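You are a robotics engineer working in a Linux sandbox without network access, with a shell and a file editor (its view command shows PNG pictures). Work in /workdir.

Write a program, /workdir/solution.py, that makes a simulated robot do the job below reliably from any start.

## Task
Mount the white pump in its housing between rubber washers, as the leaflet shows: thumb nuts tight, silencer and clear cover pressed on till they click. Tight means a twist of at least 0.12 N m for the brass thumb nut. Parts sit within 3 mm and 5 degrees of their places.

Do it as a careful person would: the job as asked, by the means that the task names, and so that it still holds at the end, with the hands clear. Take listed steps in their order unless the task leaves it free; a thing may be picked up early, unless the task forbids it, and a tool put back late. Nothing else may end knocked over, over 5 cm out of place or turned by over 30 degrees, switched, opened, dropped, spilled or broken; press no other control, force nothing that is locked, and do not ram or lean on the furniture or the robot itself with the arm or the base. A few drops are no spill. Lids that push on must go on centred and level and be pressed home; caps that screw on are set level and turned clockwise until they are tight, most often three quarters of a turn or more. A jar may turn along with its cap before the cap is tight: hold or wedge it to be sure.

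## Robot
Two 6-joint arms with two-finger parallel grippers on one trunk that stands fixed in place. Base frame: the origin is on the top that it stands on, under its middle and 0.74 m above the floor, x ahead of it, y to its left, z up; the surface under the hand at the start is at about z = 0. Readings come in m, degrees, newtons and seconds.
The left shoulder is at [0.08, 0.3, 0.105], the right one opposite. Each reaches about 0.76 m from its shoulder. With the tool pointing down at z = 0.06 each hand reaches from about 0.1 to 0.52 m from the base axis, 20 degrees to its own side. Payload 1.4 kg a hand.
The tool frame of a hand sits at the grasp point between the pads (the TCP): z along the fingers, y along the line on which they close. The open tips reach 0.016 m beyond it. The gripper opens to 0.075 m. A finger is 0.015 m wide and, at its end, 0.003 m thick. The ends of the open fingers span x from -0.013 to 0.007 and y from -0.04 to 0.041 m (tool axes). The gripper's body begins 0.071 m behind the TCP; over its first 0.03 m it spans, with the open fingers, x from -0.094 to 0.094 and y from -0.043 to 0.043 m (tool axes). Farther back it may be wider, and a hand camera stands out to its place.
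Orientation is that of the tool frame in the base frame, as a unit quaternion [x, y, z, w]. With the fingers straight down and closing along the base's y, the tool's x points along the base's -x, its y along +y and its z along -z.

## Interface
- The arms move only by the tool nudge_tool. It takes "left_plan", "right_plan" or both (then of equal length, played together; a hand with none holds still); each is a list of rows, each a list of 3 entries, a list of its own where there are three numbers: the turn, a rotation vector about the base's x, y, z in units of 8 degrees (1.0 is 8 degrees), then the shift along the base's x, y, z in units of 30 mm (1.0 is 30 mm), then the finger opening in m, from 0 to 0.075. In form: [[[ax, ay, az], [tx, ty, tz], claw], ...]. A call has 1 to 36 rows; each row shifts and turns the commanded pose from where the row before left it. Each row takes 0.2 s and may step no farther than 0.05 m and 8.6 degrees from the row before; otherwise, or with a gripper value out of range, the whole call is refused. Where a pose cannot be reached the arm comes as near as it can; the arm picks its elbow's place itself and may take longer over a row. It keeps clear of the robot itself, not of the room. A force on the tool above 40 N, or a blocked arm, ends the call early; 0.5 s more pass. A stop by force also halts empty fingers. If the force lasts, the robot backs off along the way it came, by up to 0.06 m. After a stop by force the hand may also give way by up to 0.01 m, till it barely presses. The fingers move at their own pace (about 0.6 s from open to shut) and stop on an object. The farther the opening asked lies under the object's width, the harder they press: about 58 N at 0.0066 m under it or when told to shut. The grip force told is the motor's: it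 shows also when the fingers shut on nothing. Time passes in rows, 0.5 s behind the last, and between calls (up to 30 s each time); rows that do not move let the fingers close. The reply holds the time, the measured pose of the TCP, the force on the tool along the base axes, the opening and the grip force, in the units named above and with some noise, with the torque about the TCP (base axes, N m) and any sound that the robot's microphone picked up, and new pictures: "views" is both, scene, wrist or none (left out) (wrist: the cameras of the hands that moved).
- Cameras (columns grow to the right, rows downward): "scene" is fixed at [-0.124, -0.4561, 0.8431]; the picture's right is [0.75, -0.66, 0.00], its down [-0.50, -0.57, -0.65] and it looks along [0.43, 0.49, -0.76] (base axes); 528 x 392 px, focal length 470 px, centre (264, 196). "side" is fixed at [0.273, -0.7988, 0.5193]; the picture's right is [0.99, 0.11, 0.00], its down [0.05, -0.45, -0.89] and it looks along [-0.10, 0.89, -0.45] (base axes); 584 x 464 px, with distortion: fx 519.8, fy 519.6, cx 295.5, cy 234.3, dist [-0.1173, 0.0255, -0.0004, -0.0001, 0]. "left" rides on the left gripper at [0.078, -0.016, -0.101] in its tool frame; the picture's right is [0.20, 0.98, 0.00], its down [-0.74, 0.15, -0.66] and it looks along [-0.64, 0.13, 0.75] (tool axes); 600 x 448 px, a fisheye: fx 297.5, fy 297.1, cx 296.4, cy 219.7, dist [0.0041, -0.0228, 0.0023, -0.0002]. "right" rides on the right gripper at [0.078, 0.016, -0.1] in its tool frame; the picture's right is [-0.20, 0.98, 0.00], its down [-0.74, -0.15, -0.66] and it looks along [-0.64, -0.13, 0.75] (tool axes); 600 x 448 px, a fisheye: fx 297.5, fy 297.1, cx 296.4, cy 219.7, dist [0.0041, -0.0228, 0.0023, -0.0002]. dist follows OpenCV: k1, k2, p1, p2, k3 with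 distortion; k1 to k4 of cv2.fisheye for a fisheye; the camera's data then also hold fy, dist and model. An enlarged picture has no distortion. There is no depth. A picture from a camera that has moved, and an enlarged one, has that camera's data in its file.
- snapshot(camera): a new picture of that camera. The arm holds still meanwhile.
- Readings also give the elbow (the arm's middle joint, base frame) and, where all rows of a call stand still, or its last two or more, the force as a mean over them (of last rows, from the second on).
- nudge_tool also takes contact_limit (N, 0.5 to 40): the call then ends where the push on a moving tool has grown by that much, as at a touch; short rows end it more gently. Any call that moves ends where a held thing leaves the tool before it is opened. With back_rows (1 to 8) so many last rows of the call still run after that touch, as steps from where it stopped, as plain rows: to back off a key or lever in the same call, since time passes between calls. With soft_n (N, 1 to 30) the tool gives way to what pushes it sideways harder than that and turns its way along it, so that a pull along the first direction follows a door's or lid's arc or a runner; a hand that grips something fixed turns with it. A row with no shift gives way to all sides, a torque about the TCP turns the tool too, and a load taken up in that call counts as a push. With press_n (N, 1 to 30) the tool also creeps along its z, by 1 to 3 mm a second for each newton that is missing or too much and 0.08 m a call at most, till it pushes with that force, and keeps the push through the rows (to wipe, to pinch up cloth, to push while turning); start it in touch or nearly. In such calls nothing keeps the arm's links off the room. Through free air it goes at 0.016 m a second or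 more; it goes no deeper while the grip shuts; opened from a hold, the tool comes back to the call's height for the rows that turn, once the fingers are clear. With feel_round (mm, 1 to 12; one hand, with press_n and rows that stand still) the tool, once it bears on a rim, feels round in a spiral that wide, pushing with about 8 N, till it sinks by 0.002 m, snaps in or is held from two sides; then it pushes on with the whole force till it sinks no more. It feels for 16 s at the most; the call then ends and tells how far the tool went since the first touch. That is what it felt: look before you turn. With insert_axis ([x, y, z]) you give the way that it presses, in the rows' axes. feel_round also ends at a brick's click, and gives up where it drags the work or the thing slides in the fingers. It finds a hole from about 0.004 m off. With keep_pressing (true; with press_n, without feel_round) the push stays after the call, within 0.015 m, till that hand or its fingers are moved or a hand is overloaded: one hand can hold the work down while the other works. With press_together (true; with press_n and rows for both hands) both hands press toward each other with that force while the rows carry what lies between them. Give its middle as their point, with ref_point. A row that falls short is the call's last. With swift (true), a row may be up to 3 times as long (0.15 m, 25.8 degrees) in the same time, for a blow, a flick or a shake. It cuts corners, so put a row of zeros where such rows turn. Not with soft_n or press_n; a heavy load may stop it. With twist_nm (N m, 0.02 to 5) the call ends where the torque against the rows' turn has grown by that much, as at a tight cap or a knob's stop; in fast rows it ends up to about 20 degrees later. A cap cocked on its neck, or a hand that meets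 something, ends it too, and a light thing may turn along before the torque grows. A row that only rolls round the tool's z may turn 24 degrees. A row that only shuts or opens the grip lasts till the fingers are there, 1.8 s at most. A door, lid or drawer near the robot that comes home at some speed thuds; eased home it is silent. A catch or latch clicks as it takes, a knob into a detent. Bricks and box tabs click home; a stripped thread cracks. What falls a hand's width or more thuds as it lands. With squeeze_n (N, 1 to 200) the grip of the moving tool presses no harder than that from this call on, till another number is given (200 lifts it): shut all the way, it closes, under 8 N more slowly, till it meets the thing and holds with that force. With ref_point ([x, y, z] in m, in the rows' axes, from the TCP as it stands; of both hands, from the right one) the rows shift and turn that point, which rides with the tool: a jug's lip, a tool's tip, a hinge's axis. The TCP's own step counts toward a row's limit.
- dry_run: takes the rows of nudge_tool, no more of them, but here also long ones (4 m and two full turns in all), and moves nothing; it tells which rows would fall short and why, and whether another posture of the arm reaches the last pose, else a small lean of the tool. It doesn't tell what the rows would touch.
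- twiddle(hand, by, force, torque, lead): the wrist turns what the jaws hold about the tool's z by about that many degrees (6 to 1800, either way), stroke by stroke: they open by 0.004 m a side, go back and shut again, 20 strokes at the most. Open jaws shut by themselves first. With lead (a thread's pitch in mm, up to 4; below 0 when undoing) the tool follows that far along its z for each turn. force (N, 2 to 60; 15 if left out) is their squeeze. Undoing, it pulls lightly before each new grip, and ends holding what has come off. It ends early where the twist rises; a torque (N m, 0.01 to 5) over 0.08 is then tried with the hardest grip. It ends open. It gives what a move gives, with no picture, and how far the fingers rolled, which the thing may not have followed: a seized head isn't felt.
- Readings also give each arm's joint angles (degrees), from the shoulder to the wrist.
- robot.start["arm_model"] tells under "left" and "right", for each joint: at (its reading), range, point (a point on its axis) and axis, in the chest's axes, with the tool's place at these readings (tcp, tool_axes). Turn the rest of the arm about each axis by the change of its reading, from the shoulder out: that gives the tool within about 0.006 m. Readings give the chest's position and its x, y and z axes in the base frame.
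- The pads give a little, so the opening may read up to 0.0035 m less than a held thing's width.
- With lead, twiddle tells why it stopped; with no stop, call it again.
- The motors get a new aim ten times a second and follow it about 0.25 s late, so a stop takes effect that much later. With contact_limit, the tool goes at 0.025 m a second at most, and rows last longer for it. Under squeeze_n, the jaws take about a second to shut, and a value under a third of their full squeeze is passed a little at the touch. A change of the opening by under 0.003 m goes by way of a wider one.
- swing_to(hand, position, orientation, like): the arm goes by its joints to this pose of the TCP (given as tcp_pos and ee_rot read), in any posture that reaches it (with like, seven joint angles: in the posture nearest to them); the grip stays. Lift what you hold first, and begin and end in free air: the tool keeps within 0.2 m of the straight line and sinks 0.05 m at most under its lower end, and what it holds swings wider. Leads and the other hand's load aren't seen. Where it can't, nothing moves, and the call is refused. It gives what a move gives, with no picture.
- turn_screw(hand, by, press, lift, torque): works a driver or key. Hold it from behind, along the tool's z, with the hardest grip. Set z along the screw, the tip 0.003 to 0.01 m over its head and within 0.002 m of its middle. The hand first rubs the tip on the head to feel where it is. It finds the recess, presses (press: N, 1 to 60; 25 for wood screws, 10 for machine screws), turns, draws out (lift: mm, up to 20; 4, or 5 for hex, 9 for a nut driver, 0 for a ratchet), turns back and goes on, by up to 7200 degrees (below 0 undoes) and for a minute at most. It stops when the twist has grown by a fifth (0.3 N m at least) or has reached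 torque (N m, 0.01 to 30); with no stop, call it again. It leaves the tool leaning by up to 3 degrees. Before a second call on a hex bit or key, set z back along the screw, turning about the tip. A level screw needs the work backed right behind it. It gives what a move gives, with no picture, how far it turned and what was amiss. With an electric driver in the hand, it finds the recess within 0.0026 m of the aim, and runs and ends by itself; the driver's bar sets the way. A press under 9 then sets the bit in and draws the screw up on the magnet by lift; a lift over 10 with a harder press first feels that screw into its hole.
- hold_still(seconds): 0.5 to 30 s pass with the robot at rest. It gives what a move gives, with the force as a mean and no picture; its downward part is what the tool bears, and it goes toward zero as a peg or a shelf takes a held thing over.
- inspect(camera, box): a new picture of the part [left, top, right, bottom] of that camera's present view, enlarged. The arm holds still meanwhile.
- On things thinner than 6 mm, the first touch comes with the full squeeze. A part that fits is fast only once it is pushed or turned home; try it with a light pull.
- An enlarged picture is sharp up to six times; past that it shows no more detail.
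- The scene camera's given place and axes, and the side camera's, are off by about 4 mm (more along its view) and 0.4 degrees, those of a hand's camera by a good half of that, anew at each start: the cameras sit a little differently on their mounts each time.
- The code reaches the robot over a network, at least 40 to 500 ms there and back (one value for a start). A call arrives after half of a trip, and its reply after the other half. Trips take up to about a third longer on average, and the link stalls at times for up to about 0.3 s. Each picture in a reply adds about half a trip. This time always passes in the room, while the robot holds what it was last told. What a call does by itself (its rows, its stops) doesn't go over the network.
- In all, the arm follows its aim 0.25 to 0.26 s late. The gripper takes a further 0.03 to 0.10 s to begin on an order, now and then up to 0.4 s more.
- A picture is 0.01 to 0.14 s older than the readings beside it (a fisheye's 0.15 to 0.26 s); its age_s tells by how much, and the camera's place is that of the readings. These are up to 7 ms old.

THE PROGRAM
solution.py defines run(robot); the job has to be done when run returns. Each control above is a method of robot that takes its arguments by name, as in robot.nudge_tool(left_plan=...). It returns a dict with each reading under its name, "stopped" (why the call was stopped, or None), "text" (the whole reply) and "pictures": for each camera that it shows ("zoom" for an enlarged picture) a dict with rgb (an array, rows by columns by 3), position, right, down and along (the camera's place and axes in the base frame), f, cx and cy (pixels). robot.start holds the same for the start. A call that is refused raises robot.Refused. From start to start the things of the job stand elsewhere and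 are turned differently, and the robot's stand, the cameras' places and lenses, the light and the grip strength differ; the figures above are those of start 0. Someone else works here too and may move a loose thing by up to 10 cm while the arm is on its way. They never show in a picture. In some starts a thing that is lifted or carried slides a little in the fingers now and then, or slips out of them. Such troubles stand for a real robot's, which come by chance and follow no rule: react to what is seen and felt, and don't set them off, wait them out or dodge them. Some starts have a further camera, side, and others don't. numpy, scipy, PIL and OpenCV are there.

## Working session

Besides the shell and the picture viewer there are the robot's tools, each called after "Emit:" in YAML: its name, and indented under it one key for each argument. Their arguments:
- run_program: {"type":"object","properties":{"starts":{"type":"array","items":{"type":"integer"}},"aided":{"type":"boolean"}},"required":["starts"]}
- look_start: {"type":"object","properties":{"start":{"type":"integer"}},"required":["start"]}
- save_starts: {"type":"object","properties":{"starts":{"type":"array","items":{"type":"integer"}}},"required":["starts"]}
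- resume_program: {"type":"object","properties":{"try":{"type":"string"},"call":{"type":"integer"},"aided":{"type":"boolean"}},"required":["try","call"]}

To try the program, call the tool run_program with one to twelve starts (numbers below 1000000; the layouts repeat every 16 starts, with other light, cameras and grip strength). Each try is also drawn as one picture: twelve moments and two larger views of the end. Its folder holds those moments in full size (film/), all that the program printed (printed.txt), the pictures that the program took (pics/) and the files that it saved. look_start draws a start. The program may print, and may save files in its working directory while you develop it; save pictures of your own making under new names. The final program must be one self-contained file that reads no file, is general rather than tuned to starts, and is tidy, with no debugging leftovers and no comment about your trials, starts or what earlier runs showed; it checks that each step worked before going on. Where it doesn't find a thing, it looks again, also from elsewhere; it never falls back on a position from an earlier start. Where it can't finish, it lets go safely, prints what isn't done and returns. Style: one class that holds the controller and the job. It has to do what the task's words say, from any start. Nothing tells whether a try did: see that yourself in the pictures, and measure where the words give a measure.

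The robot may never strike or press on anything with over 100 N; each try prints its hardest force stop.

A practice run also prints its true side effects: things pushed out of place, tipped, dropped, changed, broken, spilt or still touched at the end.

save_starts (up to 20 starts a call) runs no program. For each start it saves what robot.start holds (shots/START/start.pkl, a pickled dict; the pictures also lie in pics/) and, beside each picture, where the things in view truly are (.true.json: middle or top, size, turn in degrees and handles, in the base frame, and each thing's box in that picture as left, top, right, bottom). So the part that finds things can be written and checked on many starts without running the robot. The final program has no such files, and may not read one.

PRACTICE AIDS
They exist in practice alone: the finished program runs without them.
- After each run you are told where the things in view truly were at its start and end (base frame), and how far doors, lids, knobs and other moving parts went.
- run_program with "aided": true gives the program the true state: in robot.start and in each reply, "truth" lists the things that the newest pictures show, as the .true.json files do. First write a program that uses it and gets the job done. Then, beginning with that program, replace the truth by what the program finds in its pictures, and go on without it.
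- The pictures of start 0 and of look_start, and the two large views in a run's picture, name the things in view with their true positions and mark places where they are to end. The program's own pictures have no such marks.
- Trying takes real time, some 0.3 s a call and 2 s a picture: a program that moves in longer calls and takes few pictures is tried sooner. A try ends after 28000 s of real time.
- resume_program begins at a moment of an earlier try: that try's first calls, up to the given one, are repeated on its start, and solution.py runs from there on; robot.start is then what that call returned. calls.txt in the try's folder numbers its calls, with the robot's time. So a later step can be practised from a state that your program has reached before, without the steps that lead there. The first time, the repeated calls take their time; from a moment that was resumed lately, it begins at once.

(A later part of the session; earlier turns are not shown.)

```bash
cd /workdir && cat src/head.py src/a_geom.py src/b_models.py src/b_shapes.py
```

```text
"""Mounts the white pump in its housing: washers, pump, washers, thumb nuts, silencer, cover.

The arms' readings are some millimetres and degrees off, so all fine work is steered by the hand cameras: outlines
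of the fingers, the housing and the parts are fitted to enlarged pictures, and a Kalman filter learns each arm's errors.
"""
import re
from functools import partial
from itertools import groupby, product
from types import SimpleNamespace

import cv2
import numpy as np
from numpy.linalg import inv, norm
from scipy.spatial.transform import Rotation

MM = 0.001
DEG = np.pi / 180
UP = np.array([0.0, 0.0, 1.0])
STEEPEST_TILT = 43 * DEG
STILL = np.zeros(6)
EDGE_CONTRAST, GLARE = 0.07, np.log(170)
FROM_AFAR = (14, 12, 10, 8, 6, 4, 3, 2, 1.5, 1, 1)


# ---------------------------------------------------------------- rigid motions
def turn(vector):
    """Rotation matrix of a rotation vector."""
    return cv2.Rodrigues(np.array(vector, float))[0]


def turn_vector(matrix):
    return cv2.Rodrigues(matrix)[0].ravel()


def frame(position=(0, 0, 0), rotation=np.eye(3)):
    pose = np.eye(4)
    pose[:3, :3], pose[:3, 3] = rotation, position
    return pose


def upright(position, yaw=0.0):
    return frame(position, turn(UP * yaw))


def carry(pose, points):
    return np.asarray(points) @ pose[:3, :3].T + pose[:3, 3]


def nudged(pose, step):
    """The pose shifted by step[:3] and turned by step[3:] about its own origin."""
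    return frame(pose[:3, 3] + step[:3], turn(step[3:]) @ pose[:3, :3])


def step_between(start, end):
    return np.r_[end[:3, 3] - start[:3, 3], turn_vector(end[:3, :3] @ start[:3, :3].T)]


def raised(pose, height):
    return frame(UP * height) @ pose


def at_height(pose, height):
    return raised(pose, height - pose[2, 3])


def lean_of(pose):
    """Angle between a pose's z axis and the vertical."""
    return np.arccos(min(1.0, abs(pose[2, 2])))


def spread(shift, angle):
    """Covariance of a pose step from standard deviations (one value or three) in m and radians."""
    return np.diag(np.r_[np.broadcast_to(shift, 3), np.broadcast_to(angle, 3)] ** 2)


def heading(angle):
    return np.stack([np.cos(angle), np.sin(angle), np.zeros_like(angle)], -1)


def bearing(vector):
    return np.arctan2(vector[1], vector[0])


def wrapped(angle, period=2 * np.pi):
    return (angle + period / 2) % period - period / 2


def gap(a, b):
    """Level distance between two poses."""
    return norm(a[:2, 3] - b[:2, 3])


def tool_axes(yaw, tilt):
    """Fingers down with the hand camera looking toward yaw, and the tips swung that way by tilt."""
    return turn(UP * yaw) @ turn([0, -tilt, 0]) @ np.diag([-1.0, 1.0, -1.0])


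def righting_tilt(hold):
    """The tool's tilt at which a part stands upright, given its pose in the tool's frame."""
    return (np.arctan2(-hold[0, 2], -hold[2, 2]) + 50 * DEG) % (2 * np.pi) - 50 * DEG


def can_stand(hold):
    """Whether the hand can tilt far enough to hold a part upright."""
    return abs(righting_tilt(hold)) < STEEPEST_TILT


def forward(arm, joints):
    """The tool's pose by the arm's model, and its Jacobian."""
    rotation, shift = np.eye(3), np.zeros(3)
    axes, points = np.empty((6, 3)), np.empty((6, 3))
    for i, angle in enumerate(joints - arm.rest):
        axes[i], points[i] = rotation @ arm.axes[i], rotation @ arm.points[i] + shift
        rotation = rotation @ turn(arm.axes[i] * angle)
        shift = points[i] - rotation @ arm.points[i]
    pose = frame(shift, rotation) @ arm.rest_pose
    return pose, np.c_[np.cross(axes, pose[:3, 3] - points), axes].T


# ---------------------------------------------------------------- outlines
# An outline maps the eye's place in a thing's own frame to rows of: a point on an edge, the edge's direction,
# the outward direction, the polarity (+1 if it is brighter outside, -1 if darker, 0 if unknown) and a weight.
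def edge_rows(points, along, outward, polarity=0, weight=1.0):
    rows = np.empty((len(points), 11))
    rows[:, :3], rows[:, 3:6], rows[:, 6:9], rows[:, 9], rows[:, 10] = points, along, outward, polarity, weight
    return rows


def segment(start, end, outward, count, polarity=0):
    start, end = np.array(start, float), np.array(end, float)
    return edge_rows(start + np.linspace(0.06, 0.94, count)[:, None] * (end - start), end - start, outward, polarity)


def ring(eye, centre, radius, count, polarity=0, side=0):
    """A level circle; side is +1 for the half nearest to the eye and -1 for the far half."""
    outward = heading((np.arange(count) + 0.5) * 2 * np.pi / count)
    points = centre + radius * outward
    return edge_rows(points, np.cross(UP, outward), outward, polarity, side * ((eye - points) * outward).sum(1) >= 0)


def flanks(eye, foot, radius, height, count, polarity=0):
    """The two straight sides of an upright cylinder."""
    toward = (eye - foot)[:2]
    aside = np.arccos(min(1.0, radius / (norm(toward) + 1e-9)))
    sides = heading(np.arctan2(toward[1], toward[0]) + np.array([-aside, aside]))
    return np.vstack([segment(foot + radius * way, foot + radius * way + UP * height, way, count, polarity)
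                      for way in sides])


def lathe(eye, profile, count, polarity=0):
    """Edges of a turned body whose profile of (radius, height) runs up its outside and down its bore."""
    profile = np.array(profile)
    outward = heading((np.arange(count) + 0.5) * 2 * np.pi / count)
    runs = np.diff(profile, axis=0)
    faces = [rise * outward - widening * UP for widening, rise in runs]
    rows = []
    for i, (radius, height) in enumerate(profile[1:-1]):
        points = radius * outward + UP * height
        below, above = (((eye - points) * face).sum(1) > 0 for face in faces[i:i + 2])
        bore = runs[i:i + 2, 1].min() < 0
        rim = (below != above) & ~bore
        inner = 0.5 * ((eye[2] - height) * (height - profile[:, 1].max() / 2) > 0) if bore else 0.25
        rows.append(edge_rows(points, np.cross(UP, outward), outward, polarity * rim,
                              np.where(rim, 1.0, (below | above) * inner)))
        if abs(runs[i + 1, 0]) < 1e-9 and not bore:
            rows.append(flanks(eye, UP * height, radius, runs[i + 1, 1], count // 8, polarity))
    return np.vstack(rows)


def unhidden(eye, rows, cylinders):
    """Takes the weight off the rows that upright cylinders (x, y, radius, bottom, top) hide from the eye."""
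    rays = eye - rows[:, :3]
    for x, y, radius, bottom, top in cylinders:
        low, high = (np.clip((z - rows[:, 2]) / rays[:, 2], 0, 1) for z in (bottom, top))
        offset = rows[:, :2] - [x, y]
        nearest = np.clip(-(offset * rays[:, :2]).sum(1) / ((rays[:, :2] ** 2).sum(1) + 1e-12), low, high)
        rows[:, 10] *= (high <= low + 1e-4) | (norm(offset + nearest[:, None] * rays[:, :2], axis=1) > radius)
    return rows


# ---------------------------------------------------------------- the things' shapes, each in its own frame
STUDS = 43 * MM * heading(np.radians([0, 120, 240]))
FLANGE_TOP, RIM_TOP, BOSS_TOP, STUD_TOP = 51.5 * MM, 58.4 * MM, 58.8 * MM, 88.9 * MM
PUMP_PLATE, PUMP_TOP, NIPPLE_TOP = 2.4 * MM, 16 * MM, 24 * MM
HOUSING_BULK = [(0, 0, 55 * MM, 0, 40 * MM), (0, 0, 65 * MM, 38 * MM, 50 * MM), (0, 0, 59 * MM, 40 * MM, 57 * MM)]
STUD_BULK = [(x, y, 3.5 * MM, BOSS_TOP, STUD_TOP) for x, y, _ in STUDS]

# Corners of a finger in the tool's frame, with y counted outward from its pad.
FINGER_TIP = 15.6 * MM
FINGER_BACK = MM * np.array([[5.2, 0, 15.2], [5.9, 2.67, 15.65], [6.07, 7.56, -12.55], [6.6, 21.25, -46.6]])
FINGER_PAD = MM * np.array([[5.2, 0, 15.2], [-5.3, 0, 15.1], [-20.1, 0, -1.6], [-37, 0, -36.6]])
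FINGER_RIB = MM * np.array([[-5.3, 3, 15.1], [-25, 8, -6], [-42, 14, -24], [-61, 19, -38], [-95, 21, -43]])
FINGER_ROOT = MM * np.array([[8, 0, -71], [8, 30, -71], [8, 27, -55], [-50, 0, -71]])


def turned_part(profile, polarity=0):
    return partial(lathe, profile=MM * np.array(profile), count=48, polarity=polarity)


def housing_outline(eye, bulk=()):
    """bulk holds the cylinders of the parts that are mounted."""
    plate = []
    for way in heading(np.radians([0, 90, 180, 270])):
        aside = np.cross(UP, way)
        middle = 80 * MM * way + UP * (0 if eye @ way > 80 * MM else 4 * MM)
        plate += [segment(middle - 78 * MM * aside, middle + 78 * MM * aside, way, 30, 1),
                  ring(eye, 66 * MM * (way + aside) + UP * 5.6 * MM, 4.3 * MM, 10, -1)]
    rows = [unhidden(eye, np.vstack(plate), HOUSING_BULK),
            unhidden(eye, ring(eye, UP * FLANGE_TOP, 64 * MM, 80), [(0, 0, 60 * MM, FLANGE_TOP, 58 * MM)]),
            ring(eye, UP * RIM_TOP, 56.6 * MM, 60, 1, -1), ring(eye, UP * RIM_TOP, 58.7 * MM, 60, 0, -1),
            ring(eye, UP * BOSS_TOP, 11 * MM, 16, 0, 1)]
    rows += [ring(eye, stud + UP * BOSS_TOP, 10 * MM, 20, -1) for stud in STUDS]
    rows = [unhidden(eye, np.vstack(rows), STUD_BULK)]
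    for stud in STUDS:
        rows += [flanks(eye, stud + UP * BOSS_TOP, 2.5 * MM, 29 * MM, 10),
                 ring(eye, stud + UP * STUD_TOP, 1.8 * MM, 10, 0, -1)]
    return unhidden(eye, np.vstack(rows), bulk)


def pump_outline(eye):
    rows = [ring(eye, UP * 3.7 * MM, 21.5 * MM, 48, 0, 1)]
    for stud in STUDS:
        way = stud / norm(stud)
        ear = ring(eye, stud + UP * PUMP_PLATE, 9 * MM, 28)
        ear[:, 10] *= ear[:, 6:9] @ way > -0.6
        rows += [ear, ring(eye, stud + UP * PUMP_PLATE, 3 * MM, 14)]
        for aside in (np.cross(UP, way), np.cross(way, UP)):
            edge = 6.9 * MM * aside + UP * PUMP_PLATE
            rows.append(segment(edge + 22 * MM * way, edge + 36 * MM * way, aside, 6))
    rows = unhidden(eye, np.vstack(rows), [(0, 0, 18.5 * MM, 0, PUMP_TOP)])
    return np.vstack([rows, ring(eye, UP * PUMP_TOP, 17.8 * MM, 48), flanks(eye, UP * 4 * MM, 18 * MM, 11 * MM, 4)])


def cover_outline(eye):
    return np.vstack([ring(eye, UP * 57.5 * MM, 13.7 * MM, 32, 1, 1), ring(eye, UP * 71.7 * MM, 13.3 * MM, 32, 1, -1),
                      flanks(eye, UP * 58 * MM, 13.7 * MM, 13 * MM, 6, 1), ring(eye, 0 * UP, 63.5 * MM, 90, 1, 1),
                      flanks(eye, UP * 5 * MM, 63.2 * MM, 45 * MM, 8, 1)])


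def on_finger(corners, side, opening):
    return (corners + [0, opening / 2, 0]) * [1, side, 1]


def finger_outline(eye, opening):
    rows = []
    for side in (-1, 1):
        back, pad = on_finger(FINGER_BACK, side, opening), on_finger(FINGER_PAD, side, opening)
        rows += [segment(a, b, [0, side, 1], count, 1) for a, b, count in zip(back, back[1:], (3, 12, 14))]
        rows += [segment(a, b, [0, -side, 0], count, 1) for a, b, count in zip(pad, pad[1:], (6, 10, 12))]
    return np.vstack(rows)


def gripper_hulls(opening):
    """Convex pieces, in the tool's frame, that make up what the hand camera sees of the gripper."""
    pieces = (np.r_[FINGER_BACK[:3], FINGER_PAD], np.r_[FINGER_BACK[2:], FINGER_PAD[2:], FINGER_ROOT])
    body = MM * np.array([[x, y, z] for x in (-50, -20, 15) for y in (-85, -40, 0, 40, 85) for z in (-69, -115)])
    return [body] + [on_finger(piece, side, opening) for piece in pieces for side in (-1, 1)]


def gripper_points(opening):
    """Points all over the side of the gripper that faces the work: fingers, body, camera and wrist."""
    edges = [np.linspace(a, b, 6) for chain in (FINGER_BACK, FINGER_PAD, FINGER_RIB) for a, b in zip(chain, chain[1:])]
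    body = list(product(range(-94, 10, 10), np.linspace(-43, 43, 9), [-71]))
    body += product(np.linspace(66, 92, 4), np.linspace(-28, 28, 7), (-103, -114, -125))
    wrist = 146 * heading(np.radians(np.arange(90, 271, 15))) - 132 * UP
    return np.vstack([on_finger(np.vstack(edges), side, opening) for side in (-1, 1)] + [MM * np.vstack([body, wrist])])


def part(outline, bulk, width, room, tips, squeeze, tint):
    """bulk: cylinders that enclose it. It is gripped across width with the tips that far above its foot; in mm.

    tint is the range of the warmth of its colour.
    """
    bulk = MM * np.array(bulk, float)
    return SimpleNamespace(outline=outline, bulk=bulk, height=bulk[:, 4].max(), width=width * MM, tips=tips * MM,
                           radius=(norm(bulk[:, :2], axis=1) + bulk[:, 2]).max(), opening=(width + 2 * room) * MM,
                           squeeze=squeeze, tint=tint)


NEUTRAL, BRASS, BLUE = (-0.35, 0.55), (0.8, 9), (-9, -0.35)
PARTS = {
    "washer": part(turned_part([(0, 0), (8.9, 0), (9.5, 0.6), (9.5, 8.4), (8.9, 9), (3.9, 9), (2.9, 8.2), (2.9, 0)], 1),
                   [(0, 0, 9.7, 0, 9)], width=19, room=4, tips=2.2, squeeze=20, tint=NEUTRAL),
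    "nut": part(turned_part([(3.7, 6), (3.7, 0), (8.35, 0), (8.85, 0.5), (8.85, 11.5), (8.35, 12), (3.7, 12),
                             (3.7, 6)]),
                [(0, 0, 9.3, 0, 12)], width=18, room=5, tips=3, squeeze=25, tint=BRASS),
    "silencer": part(turned_part([(3.35, 8), (3.35, 1), (4.5, 0), (8, 0), (8, 14), (6.5, 16), (0, 16)]),
                     [(0, 0, 8.2, 0, 16)], width=16, room=6, tips=5, squeeze=30, tint=BLUE),
    "cover": part(cover_outline, [(0, 0, 64, 0, 57.5), (0, 0, 14, 57.5, 72)],
                  width=27.5, room=8, tips=60, squeeze=45, tint=NEUTRAL),
    "pump": part(pump_outline, [(0, 0, 22, 0, 4), (0, 0, 18.5, 0, 16), (0, 0, 4, 0, 24)]
                 + [(x * k, y * k, 9.5, 0, 2.4) for x, y, _ in STUDS / MM for k in (0.65, 1)],
                 width=36, room=7, tips=6, squeeze=30, tint=NEUTRAL),
}


def seats(kind, places, height, entry):
    """Where parts of a kind belong in the housing's frame, and the height at which each meets what guides it."""
    return [SimpleNamespace(kind=kind, pose=frame(place + UP * height), entry=entry) for place in places]


SNAPPING, LEANING = ("silencer", "cover"), 8 * DEG
PUMP_SEAT, MIDDLE = BOSS_TOP + PARTS["washer"].height, np.zeros((1, 3))
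SEATS = (seats("washer", STUDS, BOSS_TOP, STUD_TOP) + seats("pump", MIDDLE, PUMP_SEAT, STUD_TOP)
         + seats("washer", STUDS, PUMP_SEAT + PUMP_PLATE, STUD_TOP)
         + seats("nut", STUDS, PUMP_SEAT + PUMP_PLATE + PARTS["washer"].height, STUD_TOP)
         + seats("silencer", MIDDLE, 85 * MM, PUMP_SEAT + NIPPLE_TOP) + seats("cover", MIDDLE, FLANGE_TOP, RIM_TOP))


def loose_part(kind, pose, upset=True):
    """A part that is not mounted; if upset, it may lean or have fallen over."""
    return SimpleNamespace(kind=kind, pose=pose, upset=upset)


def middle_of(kind, pose):
    return carry(pose, UP * PARTS[kind].height / 2)


def ground_of(kind, pose):
    """The point under a part's middle that is level with its lowest point."""
    shape, axis = PARTS[kind], pose[:3, 2]
    return middle_of(kind, pose) - UP * (abs(axis[2]) * shape.height + norm(axis[:2]) * shape.width) / 2


def resting(kind, ground, axes):
    """The pose of a part that rests, turned so, on a point of the ground."""
    return frame(ground - ground_of(kind, frame(rotation=axes)), axes)


def possible_poses(thing):
    """The poses that a loose part may have at its place, in groups of like ones, each with how far it may lean from
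    them. A nut's ends look alike, so the end that was up stays up; a washer may go either way up."""
    if thing.kind == "pump":
        return [([thing.pose @ upright(0, yaw) for yaw in np.radians(np.arange(0, 120, 3))], DEG)]
    if thing.kind == "cover" or not thing.upset:
        return [([thing.pose], DEG)]
    axis, ground = thing.pose[:3, 2], ground_of(thing.kind, thing.pose)
    flip = 180 * (thing.kind == "nut" and axis[2] < 0)
    tips = [flip, flip + 25, flip - 25, 90] + [-90, 155, -155, 180] * (thing.kind == "silencer")
    sectors = bearing(axis) + np.radians(np.arange(-80, 81, 20)).reshape(-1, 3)
    return [([resting(thing.kind, ground, turn(UP * yaw) @ turn([0, tip * DEG, 0])) for yaw in yaws],
             10 * DEG if tip % 90 else DEG) for tip in tips for yaws in (sectors if tip % 180 else [[0]])]


def bulk_of(thing):
    """The upright cylinders that enclose a part, in the frame in which its pose is given."""
    shape = PARTS[thing.kind]
    if thing.pose[2, 2] < np.cos(LEANING):
        x, y, z = middle_of(thing.kind, thing.pose)
        return [(x, y, np.hypot(shape.radius, shape.height / 2), z - shape.radius, z + shape.radius)]
    bulk = shape.bulk.copy()
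    bulk[:, :2] = bulk[:, :2] @ thing.pose[:2, :2].T + thing.pose[:2, 3]
    bulk[:, 3:] += thing.pose[2, 3]
    return list(bulk)


def hulls_of(kind, pose):
    circle = heading(np.radians(np.arange(0, 360, 20)))
    return [carry(pose, np.vstack([[x, y, z] + radius * circle for z in heights]))
            for x, y, radius, *heights in PARTS[kind].bulk]


def clearance(points, cylinders):
    """How far the points stay from the nearest of some cylinders that stand on the table."""
    cylinders = np.array(cylinders)
    aside = norm(points[:, None, :2] - cylinders[:, :2], axis=2) - cylinders[:, 2]
    return np.maximum(aside, points[:, 2:] - cylinders[:, 4]).min()
```

```bash
cd /workdir && cat src/c_vision.py src/d_find.py
```

```text
# ---------------------------------------------------------------- pictures
def camera_pose(picture):
    axes = np.c_[picture["right"], picture["down"], picture["along"]]
    return frame(picture["position"], Rotation.from_matrix(axes).as_matrix())


def pixels(picture, points):
    """Where points, given in the camera's frame, fall in a picture."""
    flat = points[..., :2] / np.maximum(points[..., 2:], 1e-4)
    if picture.get("model"):
        radius = norm(flat, axis=-1, keepdims=True) + 1e-9
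        k = picture["dist"]
        if picture["model"] == "fisheye":
            angle = np.arctan(radius)
            flat = flat / radius * angle * np.polyval([k[3], k[2], k[1], k[0], 1], angle ** 2)
        else:
            flat = flat * np.polyval([k[4], k[1], k[0], 1], np.minimum(radius, 1.2) ** 2)
    return flat * [picture["f"], picture.get("fy", picture["f"])] + [picture["cx"] - 0.5, picture["cy"] - 0.5]


def sample(image, spots):
    """The image's values at an array of pixel positions; zero outside it."""
    flat = np.clip(spots, -99, 9999).reshape(-1, 2).astype(np.float32)
    padded = np.pad(flat, ((0, -len(flat) % 1024), (0, 0))).reshape(-1, 1024, 2)
    values = cv2.remap(image, padded, None, cv2.INTER_LINEAR)
    return values.reshape(-1, *image.shape[2:])[:len(flat)].reshape(*spots.shape[:-1], *image.shape[2:])


def free_field(picture, blockers, margin):
    """1 where the picture shows the scene, at least margin pixels from its border and from convex blockers."""
    hidden = np.zeros(picture["rgb"].shape[:2], np.uint8)
    for points in blockers:
        corners = np.clip(pixels(picture, points), -9999, 9999).astype(np.int32)
        cv2.fillConvexPoly(hidden, cv2.convexHull(corners), 1)
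    hidden[[0, -1]] = hidden[:, [0, -1]] = 1
    return 1.0 - cv2.dilate(hidden, np.ones((2 * margin + 1,) * 2, np.uint8)).astype(np.float32)


def edge_view(picture, blockers=(), blur=1.0):
    """The picture with its colour gradients, blanked where convex blockers (camera frame) hide the scene."""
    smooth = cv2.GaussianBlur(picture["rgb"].astype(np.float32), (0, 0), blur)
    free = free_field(picture, blockers, 2)
    gain = (free / np.sqrt(cv2.GaussianBlur(smooth.mean(2), (0, 0), 8) + 10) * blur / 16)[..., None]
    return dict(picture, free=free, gx=cv2.Sobel(smooth, -1, 1, 0) * gain, gy=cv2.Sobel(smooth, -1, 0, 1) * gain)


def drawn(view, outline, pose):
    """The outline samples that a model at this pose (camera frame) shows, with their pixels and outward normals."""
    rows = outline(inv(pose)[:3, 3])
    rows = rows[(rows[:, 10] > 0) & (carry(pose, rows[:, :3])[:, 2] > 0.02)]
    spots, along, outward = (pixels(view, carry(pose, rows[:, :3] + 1e-4 * way))
                             for way in (0, rows[:, 3:6], rows[:, 6:9]))
    normals = (along - spots)[:, ::-1] * [-1, 1]
    normals /= norm(normals, axis=1, keepdims=True) + 1e-12
    normals *= np.sign((normals * (outward - spots)).sum(1, keepdims=True) + 1e-12)
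    return rows, spots, normals


def edge_strength(view, spots, normals, polarity):
    """Gradient across the outline at spots (samples x trials), and how surely that is an edge along the outline."""
    gx, gy = sample(view["gx"], spots), sample(view["gy"], spots)
    nx, ny, polarity = normals[:, :1, None], normals[:, 1:, None], polarity[:, None]
    across, along = gx * nx + gy * ny, gx * ny - gy * nx
    strength = np.sqrt((across ** 2).mean(2)) * (across.sum(2) * polarity >= 0)
    clean = np.maximum(strength - 2 * np.sqrt((along ** 2).mean(2)), 0)
    return strength, clean ** 2 / (clean ** 2 + EDGE_CONTRAST ** 2)


def edge_candidates(view, rows, spots, normals, reach):
    """Offsets along each sample's normal at which the picture has an edge, and their weights."""
    offsets = np.arange(-reach, reach + 1.0)
    strength, sure = edge_strength(view, spots[:, None] + offsets[:, None] * normals[:, None], normals, rows[:, 9])
    before, here, after = strength[:, :-2], strength[:, 1:-1], strength[:, 2:]
    peak = (here > before) & (here >= after)
    finer = np.where(peak, 0.5 * (before - after) / np.minimum(before - 2 * here + after, -1e-9), 0)
    return offsets[1:-1] + finer, peak * sure[:, 1:-1] * (1 + here)


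def fit_outline(view, outline, pose_of, prior, step=np.zeros(6), widths=(4, 3, 2, 1.5, 1, 1)):
    """Finds the step for which a model at pose_of(step) (camera frame) lies on the picture's edges.

    prior is the step's covariance. Returns the step, the picture's information about it, the share of the
    outline in view that met an edge, and the share of the outline that is in view.
    """
    stiffness = inv(prior)
    for width in widths:
        rows, spots, normals = drawn(view, outline, pose_of(step))
        offsets, weights = edge_candidates(view, rows, spots, normals, int(3 * width + 2))
        slopes = np.stack([((pixels(view, carry(pose_of(step + 1e-5 * e), rows[:, :3])) - spots) * normals).sum(1)
                           for e in np.eye(6)], 1) / 1e-5
        change = np.zeros(6)
        for _ in range(4):
            near = weights * np.exp(-0.5 * ((offsets - (slopes @ change)[:, None]) / width) ** 2)
            total = near.sum(1)
            trust = total / (total + 0.2) * rows[:, 10]
            weighted = slopes.T * trust / (2 * width) ** 2
            information = weighted @ slopes
            pull = weighted @ ((near * offsets).sum(1) / (total + 1e-9))
            change = np.linalg.solve(information + stiffness, pull - stiffness @ step)
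        step = step + change
    in_view = (sample(view["free"], spots) * rows[:, 10]).sum()
    return SimpleNamespace(step=step, information=information, score=trust.sum() / (in_view + 5),
                           shown=in_view / (rows[:, 10].sum() + 1e-9))


def scan_outline(view, outline, pose, shifts):
    """How well the outline meets the picture's edges for each shift (camera frame) of a model at pose."""
    rows, _, normals = drawn(view, outline, pose)
    keep = slice(None, None, 1 + len(rows) // 160)
    rows, normals = rows[keep], normals[keep]
    spots = pixels(view, carry(pose, rows[:, :3])[:, None] + shifts)
    return rows[:, 10] @ edge_strength(view, spots, normals, rows[:, 9])[1] / (rows[:, 10].sum() + 1e-9)


def shift_grid(reach, pitch):
    steps = np.arange(-reach, reach + pitch / 2, pitch)
    grid = np.stack(np.meshgrid(steps, steps, [0.0]), -1).reshape(-1, 3)
    return grid[norm(grid, axis=1) <= reach + pitch / 2]


def peaks(places, scores, count, apart):
    """The indices of the best places that lie some way apart."""
    found, left = [], np.arange(len(places))
    while len(left) and len(found) < count:
        found.append(left[scores[left].argmax()])
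        left = left[norm(places[left] - places[found[-1]], axis=1) >= apart]
    return found


def search_outline(view, outline, camera, poses, reach):
    """The three poses, each one of the given ones shifted level, in which an outline meets the edges best."""
    pitch = max(0.6 * MM, 5 * (inv(camera) @ poses[0])[2, 3] / view["f"])
    shifts = shift_grid(reach, pitch)
    scores = np.array([scan_outline(view, outline, inv(camera) @ pose, shifts @ camera[:3, :3]) for pose in poses])
    return [frame(shifts[i]) @ poses[scores[:, i].argmax()] for i in peaks(shifts, scores.max(0), 3, 4 * pitch)]


def best_fit(view, outline, camera, starts, prior, widths):
    """Fits an outline from each of some poses; returns the best pose and its score."""
    results = []
    for start in starts:
        fit = fit_outline(view, outline, lambda step: inv(camera) @ nudged(start, step), prior, widths=widths)
        results.append((nudged(start, fit.step), fit.score * min(1, fit.shown / 0.3)))
    return max(results, key=lambda result: result[1])


def log_colours(picture, points):
    """The logarithms of the colours at some points in the camera's frame."""
    return np.log(sample(picture["rgb"], pixels(picture, points)) + 6.0)


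# ---------------------------------------------------------------- finding things by their colour
MAP_PITCH = 2 * MM
TABLE = np.stack(np.meshgrid(np.arange(0.02, 0.7, MAP_PITCH), np.arange(-0.7, 0.5, MAP_PITCH), 0.0), -1)[:, :, 0]
PATCHES = TABLE[40:-35:10, 35:-55:10].reshape(-1, 3)

# The spot that gives a thing away (for the cover, its knob): the colour feature that marks it, its least contrast,
# and in mm its height, its radius, the distance at which it has ended and that at which the bare table shows.
SPOTS = {"nut": ("warm", 0.2, 7, 9, 19, 19), "silencer": ("cold", 0.35, 8, 9, 19, 25),
         "washer": ("black", 0.4, 12, 9, 19, 19), "cover": ("black", 0.3, 65, 13, 27, 100),
         "pump": ("grey", 0.4, 10, 17, 64, 64), "housing": ("black", 0.5, 25, 65, 150, 150)}


def in_sight(lens, free, camera, points, cylinders, steepness):
    """Which points a camera sees from near the vertical, clear of some cylinders, and their pixels."""
    eye, local = camera[:3, 3], carry(inv(camera), points)
    spots, length, drop = pixels(lens, local), norm(local, axis=1), eye[2] - points[:, 2]
    seen = (sample(free, spots) > 0.9) & (drop > length * np.cos(steepness)) & (local[:, 2] > 0.5 * length)
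    behind = eye + (points - eye) * eye[2] / drop[:, None]
    seen[seen] = unhidden(eye, edge_rows(behind[seen], UP, UP), cylinders)[:, 10] > 0
    return seen, spots


def colour_features(colours, seen):
    """Features of colours, each measured against the table's own colour."""
    logs = np.log(colours + 6.0)
    warm, light = logs[..., 0] - logs[..., 2], logs.mean(-1)
    tone, dark = np.median(warm[seen]), np.median(light[seen]) - light
    return {"warm": np.minimum(warm - tone, 0.7), "cold": tone - warm,
            "black": np.maximum(dark, 0) * (abs(warm - tone / 2) < 0.5),
            "grey": np.clip((tone - warm) / 0.2, 0, 1) * np.clip((1.3 - dark) / 0.4, 0, 1)}


def spot_means(feature, seen, radius):
    """A feature's mean over a round spot at each place; not a number where too little of the spot is seen."""
    share, total = (cv2.GaussianBlur(values.astype(np.float32), (0, 0), 0.45 * radius / MAP_PITCH)
                    for values in (seen, feature * seen))
    return total / np.where(share > 0.5, share, np.nan)


def around(values, distance):
    """For each place, a map's values at twelve places around it."""
    ways = np.rint(distance / MAP_PITCH * heading(np.radians(np.arange(0, 360, 30)))[:, :2]).astype(int)
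    return np.array([np.roll(values, way, (0, 1)) for way in ways])


def likely_places(picture, free, camera, cylinders, kind):
    """The places on the table, best first, where a picture's colours suggest a thing of a kind."""
    feature, least, *sizes = SPOTS[kind]
    height, radius, ended, bare = MM * np.array(sizes)
    seen, spots = in_sight(picture, free, camera, TABLE.reshape(-1, 3) + height * UP, cylinders, 62 * DEG)
    seen, colours = seen.reshape(TABLE.shape[:2]), sample(picture["rgb"], spots).reshape(TABLE.shape)
    if not seen.any():
        return []
    features = colour_features(colours, seen)
    spot, grey = spot_means(features[feature], seen, radius), around(spot_means(features["grey"], seen, radius), bare)
    others = np.sort(np.nan_to_num(around(spot, ended), nan=-9), axis=0)
    contrast = spot - others[-2]
    on_table = (others[-5] > -9) & ((grey > 0.45).sum(0) <= 0.6 * (grey <= 0.45).sum(0)) & (TABLE[..., 0] < 0.62)
    strong = (contrast > least) & on_table
    return TABLE[strong][peaks(TABLE[strong], contrast[strong], 8, ended)]
```

```bash
cd /workdir && cat src/e_arm.py src/f_see.py
```

```text
# ---------------------------------------------------------------- the robot
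OUT_OF_REACH = "out of reach"
TRAVEL_HEIGHT = 0.135
GEAR_PLAY = 0.12 * DEG
JOINT_MARGINS = np.radians([[2, 2, 42, 1.2, 5, 2], [2, 2, 2, 1.2, 5, 2]])
NUT_START, STROKE, NUT_SQUEEZE, NUT_TWIST = 5.2 * MM, 115 * DEG, 45, 0.17
PINCH = MM * np.array([0.0, 0.0, 11.6])
TILTS = (0, 2, 4, 7, 10, 14, 18, 24, 30, -8, -16, -24, -32)
POLE = [(0, 0, 0.055, 0, 0.06), (0, 0, 0.025, 0, 1)]
FIXTURES = POLE + [(0.06, y, 0.04, 0, 0.17) for y in (-0.3, 0.3)]

# What the filter learns of an arm: per joint an offset, a sag, a gain and a gear play; then an offset of the tool,
# and a last small error that holds only near the posture in which it was seen.
ARM_ERRORS = np.r_[np.radians([2, 2, 2, 2, 2, 2]), np.radians([0, 3, 3, 3, 1, 0]), np.full(6, 0.006),
                   np.radians([0.08, 0.02, 0.02, 0.04, 0.04, 0.04]), np.full(3, 0.8 * MM), np.full(3, 0.3 * DEG),
                   np.full(3, 1.0 * MM), np.full(3, 0.35 * DEG)]
USUAL_ERRORS = np.r_[np.zeros(6), np.radians([0, 2, 1, 0, 0, 0]), np.zeros(6), GEAR_PLAY, np.zeros(17)]


class Setback(Exception):
    """A step went wrong and may be begun again."""


class Blocked(Setback):
    """The hand has met something."""


class Unfinished(Exception):
    """The job cannot be carried on."""


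class PumpJob:
    """The controller of both arms and the steps of the job."""

    def __init__(self, robot):
        self.robot = robot
        self.errors = np.r_[np.zeros(3), USUAL_ERRORS, USUAL_ERRORS]
        self.doubt = np.diag(np.r_[0.03, 0.03, 0.1, ARM_ERRORS, ARM_ERRORS] ** 2)
        self.arms = [self.make_arm(robot.start, hand, i) for i, hand in enumerate(("right", "left"))]
        self.loose, self.ignored, self.mounted, self.vacated, self.tried = [], [], [], [], []
        self.sought, self.brought, self.clicked = np.array([0.3, 0, 0]), None, False
        self.note(robot.start)

    # ------------------------------------------------------------ readings and the arms' true poses
    @staticmethod
    def told_pose(reply, hand):
        return frame(reply[hand + "_tcp_pos"], Rotation.from_quat(reply[hand + "_ee_rot"]).as_matrix())

    def make_arm(self, start, hand, index):
        model, lens = start["arm_model"][hand], start["pictures"][hand]
        chest = frame(start["chest position"], np.transpose(start["chest axes"]))
        used = norm(model["axis"], axis=1) > 0.5
        axes = np.array(model["axis"])[used] @ chest[:3, :3].T
        rest = np.radians(model["at"])[used]
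        mount = inv(self.told_pose(start, hand)) @ camera_pose(lens)
        return SimpleNamespace(
            hand=hand, side=2 * index - 1, used=used, rest=rest, limits=np.radians(model["range"])[used].T,
            axes=axes / norm(axes, axis=1, keepdims=True), points=carry(chest, model["point"])[used],
            rest_pose=chest @ frame(model["tcp"], Rotation.from_matrix(np.transpose(model["tool_axes"])).as_matrix()),
            states=3 + len(ARM_ERRORS) * index + np.arange(len(ARM_ERRORS)), joints=rest, seen_at=rest,
            slack=np.zeros(6), strain=STILL, lens=lens, told_mount=mount, mount=mount, opening=0.075, held=None,
            parked=False, able=True)

    def note(self, reply):
        """Takes in the readings of a reply."""
        for arm in self.arms:
            arm.width = reply[arm.hand + "_grip_width"]
            joints = np.radians(reply[arm.hand + "_joint angles"])[arm.used]
            self.note_pose(arm, self.told_pose(reply, arm.hand), joints)
        self.clicked |= any(sound in str(reply.get("heard")) for sound in ("snap", "click"))
        return reply

    @staticmethod
    def note_pose(arm, told, joints):
        for _ in range(2):
            pose, jacobian = forward(arm, joints)
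            joints = joints + np.linalg.lstsq(jacobian, step_between(pose, told), rcond=1e-3)[0]
        arm.slack, arm.joints = np.clip(arm.slack + (joints - arm.joints) / GEAR_PLAY, -1, 1), joints

    @staticmethod
    def joint_errors(arm, joints, jacobian):
        """The matrix that takes an arm's first 24 error states to the errors of its joints."""
        return np.hstack([np.diag(cause) for cause in (np.ones(6), -jacobian[2], joints - arm.rest, -arm.slack)])

    @staticmethod
    def nearness(arm, joints):
        return np.exp(-(norm((joints - arm.seen_at) * [1, 1, 1, 1, 1, 0.5]) / 0.6) ** 2)

    def true_pose(self, arm, joints):
        errors = self.errors[arm.states]
        jacobian = forward(arm, joints)[1]
        pose = forward(arm, joints + self.joint_errors(arm, joints, jacobian) @ errors[:24])[0]
        return nudged(pose @ nudged(np.eye(4), errors[24:30]), errors[30:] * self.nearness(arm, joints)), jacobian

    def pose(self, arm):
        return self.true_pose(arm, arm.joints)[0]

    def housing(self):
        return upright([*self.errors[:2], 0], self.errors[2])

    def solve(self, arm, goal, joints=None):
        """Joints that bring the tool to the goal, and what is left over; at a joint's limit the tool leans."""
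        if joints is None:
            joints = arm.rest.copy()
            joints[0] += arm.axes[0, 2] * bearing(goal[:3, 3] - arm.points[0])
        low, high = arm.limits + JOINT_MARGINS * [[1], [-1]]
        weights = np.array([1, 1, 1, 0.03, 0.03, 0.03])
        for _ in range(25):
            pose, jacobian = self.true_pose(arm, joints)
            miss = step_between(pose, goal)
            free = np.ones(6)
            for _ in range(2):
                slopes = weights[:, None] * jacobian * free
                change = np.linalg.solve(slopes.T @ slopes + 1e-6 * np.eye(6), slopes.T @ (weights * miss))
                free = free * ~((joints <= low) & (change < 0) | (joints >= high) & (change > 0))
            joints = np.clip(joints + change / max(1, 2 * abs(change).max()), low, high)
            if abs(change).max() < 1e-4:
                break
        return joints, miss

    def reaches(self, arm, goal):
        miss = self.solve(arm, goal)[1]
        return norm(miss[:3]) < 0.5 * MM and norm(miss[3:]) < 0.2 * DEG

    # ------------------------------------------------------------ moving
    @staticmethod
    def plan(arm, steps, openings=None):
        return {arm.hand + "_plan": [[list(step[3:] / (8 * DEG)), list(step[:3] / 0.03), float(opening)]
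                                     for step, opening in zip(steps, openings or [arm.opening] * len(steps))]}

    def play(self, arm, steps, openings=None, **options):
        """Plays steps of the command and makes sure that a held part is still there; tells why they were cut short."""
        arm.parked = False
        reply = self.note(self.robot.nudge_tool(**self.plan(arm, steps, openings), **options))
        for number in set(re.findall(r"joint ([1-6]) at its end", reply["text"])):
            arm.limits[:, int(number) - 1] += 2 * DEG * np.array([1, -1])
        if reply["stopped"] and arm.held:
            self.note(self.robot.hold_still(seconds=1))
        if arm.held and not self.holds(arm, arm.held.kind):
            kind, arm.held, self.sought = arm.held.kind, None, self.pose(arm)[:3, 3]
            raise Setback(f"the {kind} slipped out of the fingers")
        return reply["stopped"] or OUT_OF_REACH * (OUT_OF_REACH in reply["text"])

    @staticmethod
    def holds(arm, kind):
        return -4.5 * MM < arm.width - PARTS[kind].width < 1.5 * MM

    def steps_along(self, arm, path, pace, turn_pace=8 * DEG):
        """Steps of the command that lead the joints along a path, ahead by what the gears' play will take."""
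        poses, slack = [forward(arm, arm.joints)[0]], arm.slack
        gears = self.errors[arm.states[18:24]].clip(0, 0.3 * DEG)
        for before, joints in zip([arm.joints] + path, path):
            slack = np.clip(slack + 2 * (joints - before) / GEAR_PLAY, -1, 1)
            poses.append(forward(arm, joints + gears * (slack - arm.slack))[0])
        steps = []
        for step in map(step_between, poses, poses[1:]):
            count = int(np.ceil(max(norm(step[:3]) / pace, norm(step[3:]) / turn_pace, 1e-6)))
            steps += [step / count] * count
        return steps

    def drive(self, arm, path, pace=0.03):
        """Leads the joints along a path; tells whether all of it was within reach."""
        steps = self.steps_along(arm, path, pace) + [STILL]
        for first in range(0, len(steps), 36):
            stopped = self.play(arm, steps[first:first + 36])
            if stopped == OUT_OF_REACH:
                return False
            if stopped:
                raise Blocked(stopped)
        return True

    def straight(self, arm, joints, goal):
        """The path of joints that takes the tool straight to a true pose."""
        start, path = self.true_pose(arm, joints)[0], []
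        step = step_between(start, goal)
        count = int(np.ceil(max(norm(step[:3]) / 0.025, norm(step[3:]) / (7 * DEG), 1e-6)))
        for share in np.arange(1, count + 1) / count:
            joints = self.solve(arm, nudged(start, share * step), joints)[0]
            path.append(joints)
        return path

    def line(self, arm, goal, pace):
        return self.drive(arm, self.straight(arm, arm.joints, goal), pace)

    def lift(self, arm, height):
        goal = raised(self.pose(arm), height)
        return any(self.line(arm, goal, 0.01) for _ in range(3))

    def settle(self, arm, goal, within=MM):
        """Moves to a pose in free air and corrects, ever more gently, until the readings agree with it."""
        for gain in (1, 0.7, 0.6):
            self.line(arm, nudged(self.pose(arm), gain * step_between(self.pose(arm), goal)), 0.015)
            miss = step_between(self.pose(arm), goal)
            if norm(miss[:3] * [1, 1, 0.45]) < within and norm(miss[3:]) < 1.2 * DEG:
                break

    def route(self, arm, goal):
        """The path up to a safe height, across by the joints, and straight down to the goal."""
        height = TRAVEL_HEIGHT + (PARTS[arm.held.kind].tips if arm.held else 0)
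        path, start = [arm.joints], self.pose(arm)
        if start[2, 3] < height - 0.01:
            path += self.straight(arm, arm.joints, at_height(start, height))
            path.append(path[-1])
        end = self.solve(arm, raised(goal, max(0, height - goal[2, 3])))[0]
        count = int(np.ceil(max(abs(end - path[-1]) / np.radians([4, 4, 4, 6, 6, 7])) + 1e-6))
        for joints in np.linspace(path[-1], end, count + 1)[1:]:
            pose = self.true_pose(arm, joints)[0]
            path.append(self.solve(arm, raised(pose, max(0, height - pose[2, 3])), joints)[0])
        if goal[2, 3] < height:
            path += [path[-1]] + self.straight(arm, path[-1], goal)
        return path[1:]

    def meets_robot(self, arm, goal):
        """Asks whether the arm would meet the robot itself on its way to a pose."""
        path = self.route(arm, goal)
        poses = [forward(arm, joints)[0] for joints in [arm.joints] + path[::-1][::1 + len(path) // 12][::-1]]
        steps = list(map(step_between, poses, poses[1:]))
        return "would meet" in self.robot.dry_run(**self.plan(arm, steps))["text"]

    def go(self, arm, goal):
        """Follows the route to a pose, planning it anew where the arm falls short."""
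        for _ in range(4):
            path = self.route(arm, goal)
            if self.drive(arm, path) or abs(arm.joints - path[-1]).max() < 3 * DEG:
                return
        raise Setback(f"the {arm.hand} arm is blocked")

    def park(self, arm):
        yaw = 30 * DEG * arm.side
        place = arm.points[0] * [1, 1, 0] + 0.25 * heading(yaw) + 0.17 * UP
        self.go(arm, frame(place, tool_axes(yaw, 10 * DEG)))
        arm.parked = True

    def travel(self, arm, goal):
        """Goes to a pose once the other arm is out of the way."""
        for other in self.arms:
            if other is not arm and not other.parked:
                self.park(other)
        self.go(arm, goal)

    def visit(self, arm, pose):
        """Takes a hand's camera to a pose that it can do without; tells whether it has got there."""
        try:
            if pose is not None:
                self.travel(arm, pose)
            return pose is not None
        except Setback as setback:
            print(f"a view is left out: {setback}")
            return False

    def set_opening(self, arm, opening, rows=3, **options):
        arm.opening = opening
        self.play(arm, [STILL] * rows, **options)

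    # ------------------------------------------------------------ seeing
    def camera(self, arm):
        return self.pose(arm) @ arm.mount

    def zoom(self, arm, point, radius):
        """An enlarged picture, by the hand's camera, of a ball about a point."""
        centre = carry(inv(self.camera(arm)), point)
        flat = centre[:2] / max(centre[2], 0.03)
        half = radius / max(centre[2], 0.03) * np.sqrt(1 + flat @ flat)
        corners = pixels(arm.lens, np.array([[*(flat + half * np.array([u, v])), 1] for u in (-1, 1) for v in (-1, 1)]))
        size = np.array(arm.lens["rgb"].shape[1::-1])
        low = np.clip([corners[:2, 0].max(), corners[::2, 1].max()], 0, size - 60)
        high = np.clip([corners[2:, 0].min(), corners[1::2, 1].min()], low + 60, size)
        picture = self.robot.inspect(camera=arm.hand, box=[int(edge) for edge in (*low, *high)])["pictures"]["zoom"]
        self.note_pose(arm, camera_pose(picture) @ inv(arm.told_mount), arm.joints)
        return picture

    @staticmethod
    def in_the_way(arm, with_load=True):
        """What hides the scene from the hand's camera, as convex pieces in the camera's frame."""
        hulls = gripper_hulls(arm.width)
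        if arm.held and with_load:
            hulls += hulls_of(arm.held.kind, arm.held.pose)[arm.held.kind == "cover":]
        return [carry(inv(arm.mount), hull) for hull in hulls]

    def snapshot(self, arm):
        return self.robot.snapshot(camera=arm.hand)["pictures"][arm.hand]

    def calibrate_camera(self, arm):
        """Finds how the camera sits on the hand from its pictures of the open fingers."""
        outline, tool = partial(finger_outline, opening=arm.width), inv(arm.told_mount)
        shifts = shift_grid(9 * MM, 0.5 * MM)
        shift = shifts[scan_outline(edge_view(arm.lens, blur=2), outline, tool, shifts).argmax()]
        step = np.r_[tool[:3, :3].T @ shift, 0, 0, 0]
        for picture in (arm.lens, self.zoom(arm, self.pose(arm)[:3, 3], 0.062)):
            fit = fit_outline(edge_view(picture), outline, lambda step: tool @ nudged(np.eye(4), step),
                              spread(3 * MM, 0.3 * DEG), step, (4, 3, 2, 2, 1.5, 1, 1))
            step = fit.step
        if fit.score < 0.5:
            self.park(arm)
            arm.lens = self.snapshot(arm)
            raise Setback("the fingers are not recognised")
        arm.mount = inv(tool @ nudged(np.eye(4), step))

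    def housing_slopes(self, arm):
        """Lets the filter's local error fade with the way gone, and tells how its states move the tool against
        the housing."""
        local, keep = arm.states[30:], self.nearness(arm, arm.joints)
        self.errors[local] *= keep
        self.doubt[local] *= keep
        self.doubt[:, local] *= keep
        self.doubt[local, local] += (1.1 - keep ** 2) * ARM_ERRORS[30:] ** 2
        arm.seen_at = arm.joints
        pose, jacobian = self.true_pose(arm, arm.joints)
        slopes = np.zeros((6, len(self.errors)))
        slopes[:, arm.states] = np.hstack([jacobian @ self.joint_errors(arm, arm.joints, jacobian),
                                           np.kron(np.eye(2), pose[:3, :3]), np.eye(6)])
        slopes[:2, :2] = -np.eye(2)
        slopes[:, 2] = -np.r_[np.cross(UP, pose[:3, 3] - self.housing()[:3, 3]), UP]
        return slopes

    def fit_housing(self, arm, picture):
        """Corrects the filter by a picture of the housing; tells whether the housing was recognised."""
        outline = partial(housing_outline, bulk=[piece for thing in self.mounted for piece in bulk_of(thing)])
        view, slopes = edge_view(picture, self.in_the_way(arm)), self.housing_slopes(arm)
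        pose, housing, prior = self.pose(arm), self.housing(), slopes @ self.doubt @ slopes.T

        def pose_of(step):
            return inv(nudged(pose, step) @ arm.mount) @ housing

        fit = fit_outline(view, outline, pose_of, 4 * prior, widths=(6, 4, 3, 2, 1.5, 1, 1))
        if fit.score < 0.45 or np.trace(prior[:3, :3]) > (8 * MM) ** 2:
            blurred, shifts = edge_view(picture, self.in_the_way(arm), 3), shift_grid(0.045, 1.5 * MM)
            scores = scan_outline(blurred, outline, pose_of(np.zeros(6)), shifts @ (pose @ arm.mount)[:3, :3])
            fits = [fit_outline(view, outline, pose_of, 4 * prior + spread(3 * MM, DEG), np.r_[-shift, 0, 0, 0],
                                FROM_AFAR) for shift in shifts[peaks(shifts, scores, 5, 6 * MM)]]
            fit = max(fits + [fit], key=lambda fit: fit.score)
        if fit.score < 0.4:
            return False
        gain = self.doubt @ slopes.T @ inv(prior)
        self.errors += gain @ fit.step
        self.doubt -= gain @ (prior - inv(inv(prior) + fit.information)) @ gain.T
        self.errors[arm.states[30:]] += step_between(
            self.pose(arm), self.housing() @ inv(housing) @ nudged(pose, fit.step))
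        return True

    def fit_part(self, arm, picture, kind, starts, prior, search=0.0):
        """Fits a part near one of some poses in the world, after a search so far around them. Returns its pose and
        its score, which is zero where the colour is not the part's."""
        shape, camera, blockers = PARTS[kind], self.camera(arm), self.in_the_way(arm, with_load=False)
        if search:
            starts = search_outline(edge_view(picture, blockers, 2.5), shape.outline, camera, starts, search)
        pose, score = best_fit(edge_view(picture, blockers), shape.outline, camera, starts, prior, FROM_AFAR[3:])
        rim = 0.35 * shape.width * heading(np.arange(0, 6.2, 0.2))
        inside = np.vstack([rim + height * UP for height in (shape.tips, 0.85 * shape.height)])
        logs = log_colours(picture, carry(inv(camera) @ pose, inside))
        warmth, glare = logs[:, 0] - logs[:, 2], logs.mean(1) > GLARE
        return pose, score * (np.mean((shape.tint[0] < warmth) & (warmth < shape.tint[1]) | glare) > 0.55)

    def look_at_housing(self, arm):
        """Corrects the filter by a new picture of the housing, and returns the picture."""
        picture = self.zoom(arm, 0.7 * carry(self.housing(), 0.05 * UP) + 0.3 * self.pose(arm)[:3, 3], 0.085)
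        if not self.fit_housing(arm, picture):
            raise Setback("the housing is not recognised")
        return picture

    def viewpoint(self, arm, point, yaw, distance):
        """The least tilted pose within reach from which the hand's camera has a point in its free field."""
        sight = arm.mount[:3, 3] + distance * np.array([-np.sin(20 * DEG), 0, np.cos(20 * DEG)])
        for tilt in np.radians(np.arange(0, 56, 8)):
            axes = tool_axes(yaw, tilt)
            pose = frame(point - axes @ sight, axes)
            pose[2, 3] = max(pose[2, 3], TRAVEL_HEIGHT + 0.01)
            if self.reaches(arm, pose):
                return pose
        return None

    def calibrate_arm(self, arm):
        """Looks at the housing from several sides; an arm that cannot make it out is not used."""
        seen = 0
        for swing, distance in ((0, 0.26), (45, 0.22), (-45, 0.22), (0, 0.34)):
            middle = self.housing()[:3, 3] + 0.04 * UP
            if self.visit(arm, self.viewpoint(arm, middle, bearing(middle - arm.points[0]) + swing * DEG, distance)):
                seen += self.fit_housing(arm, self.zoom(arm, middle, 0.11 if seen else 0.14))
        arm.able = seen >= 2
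```

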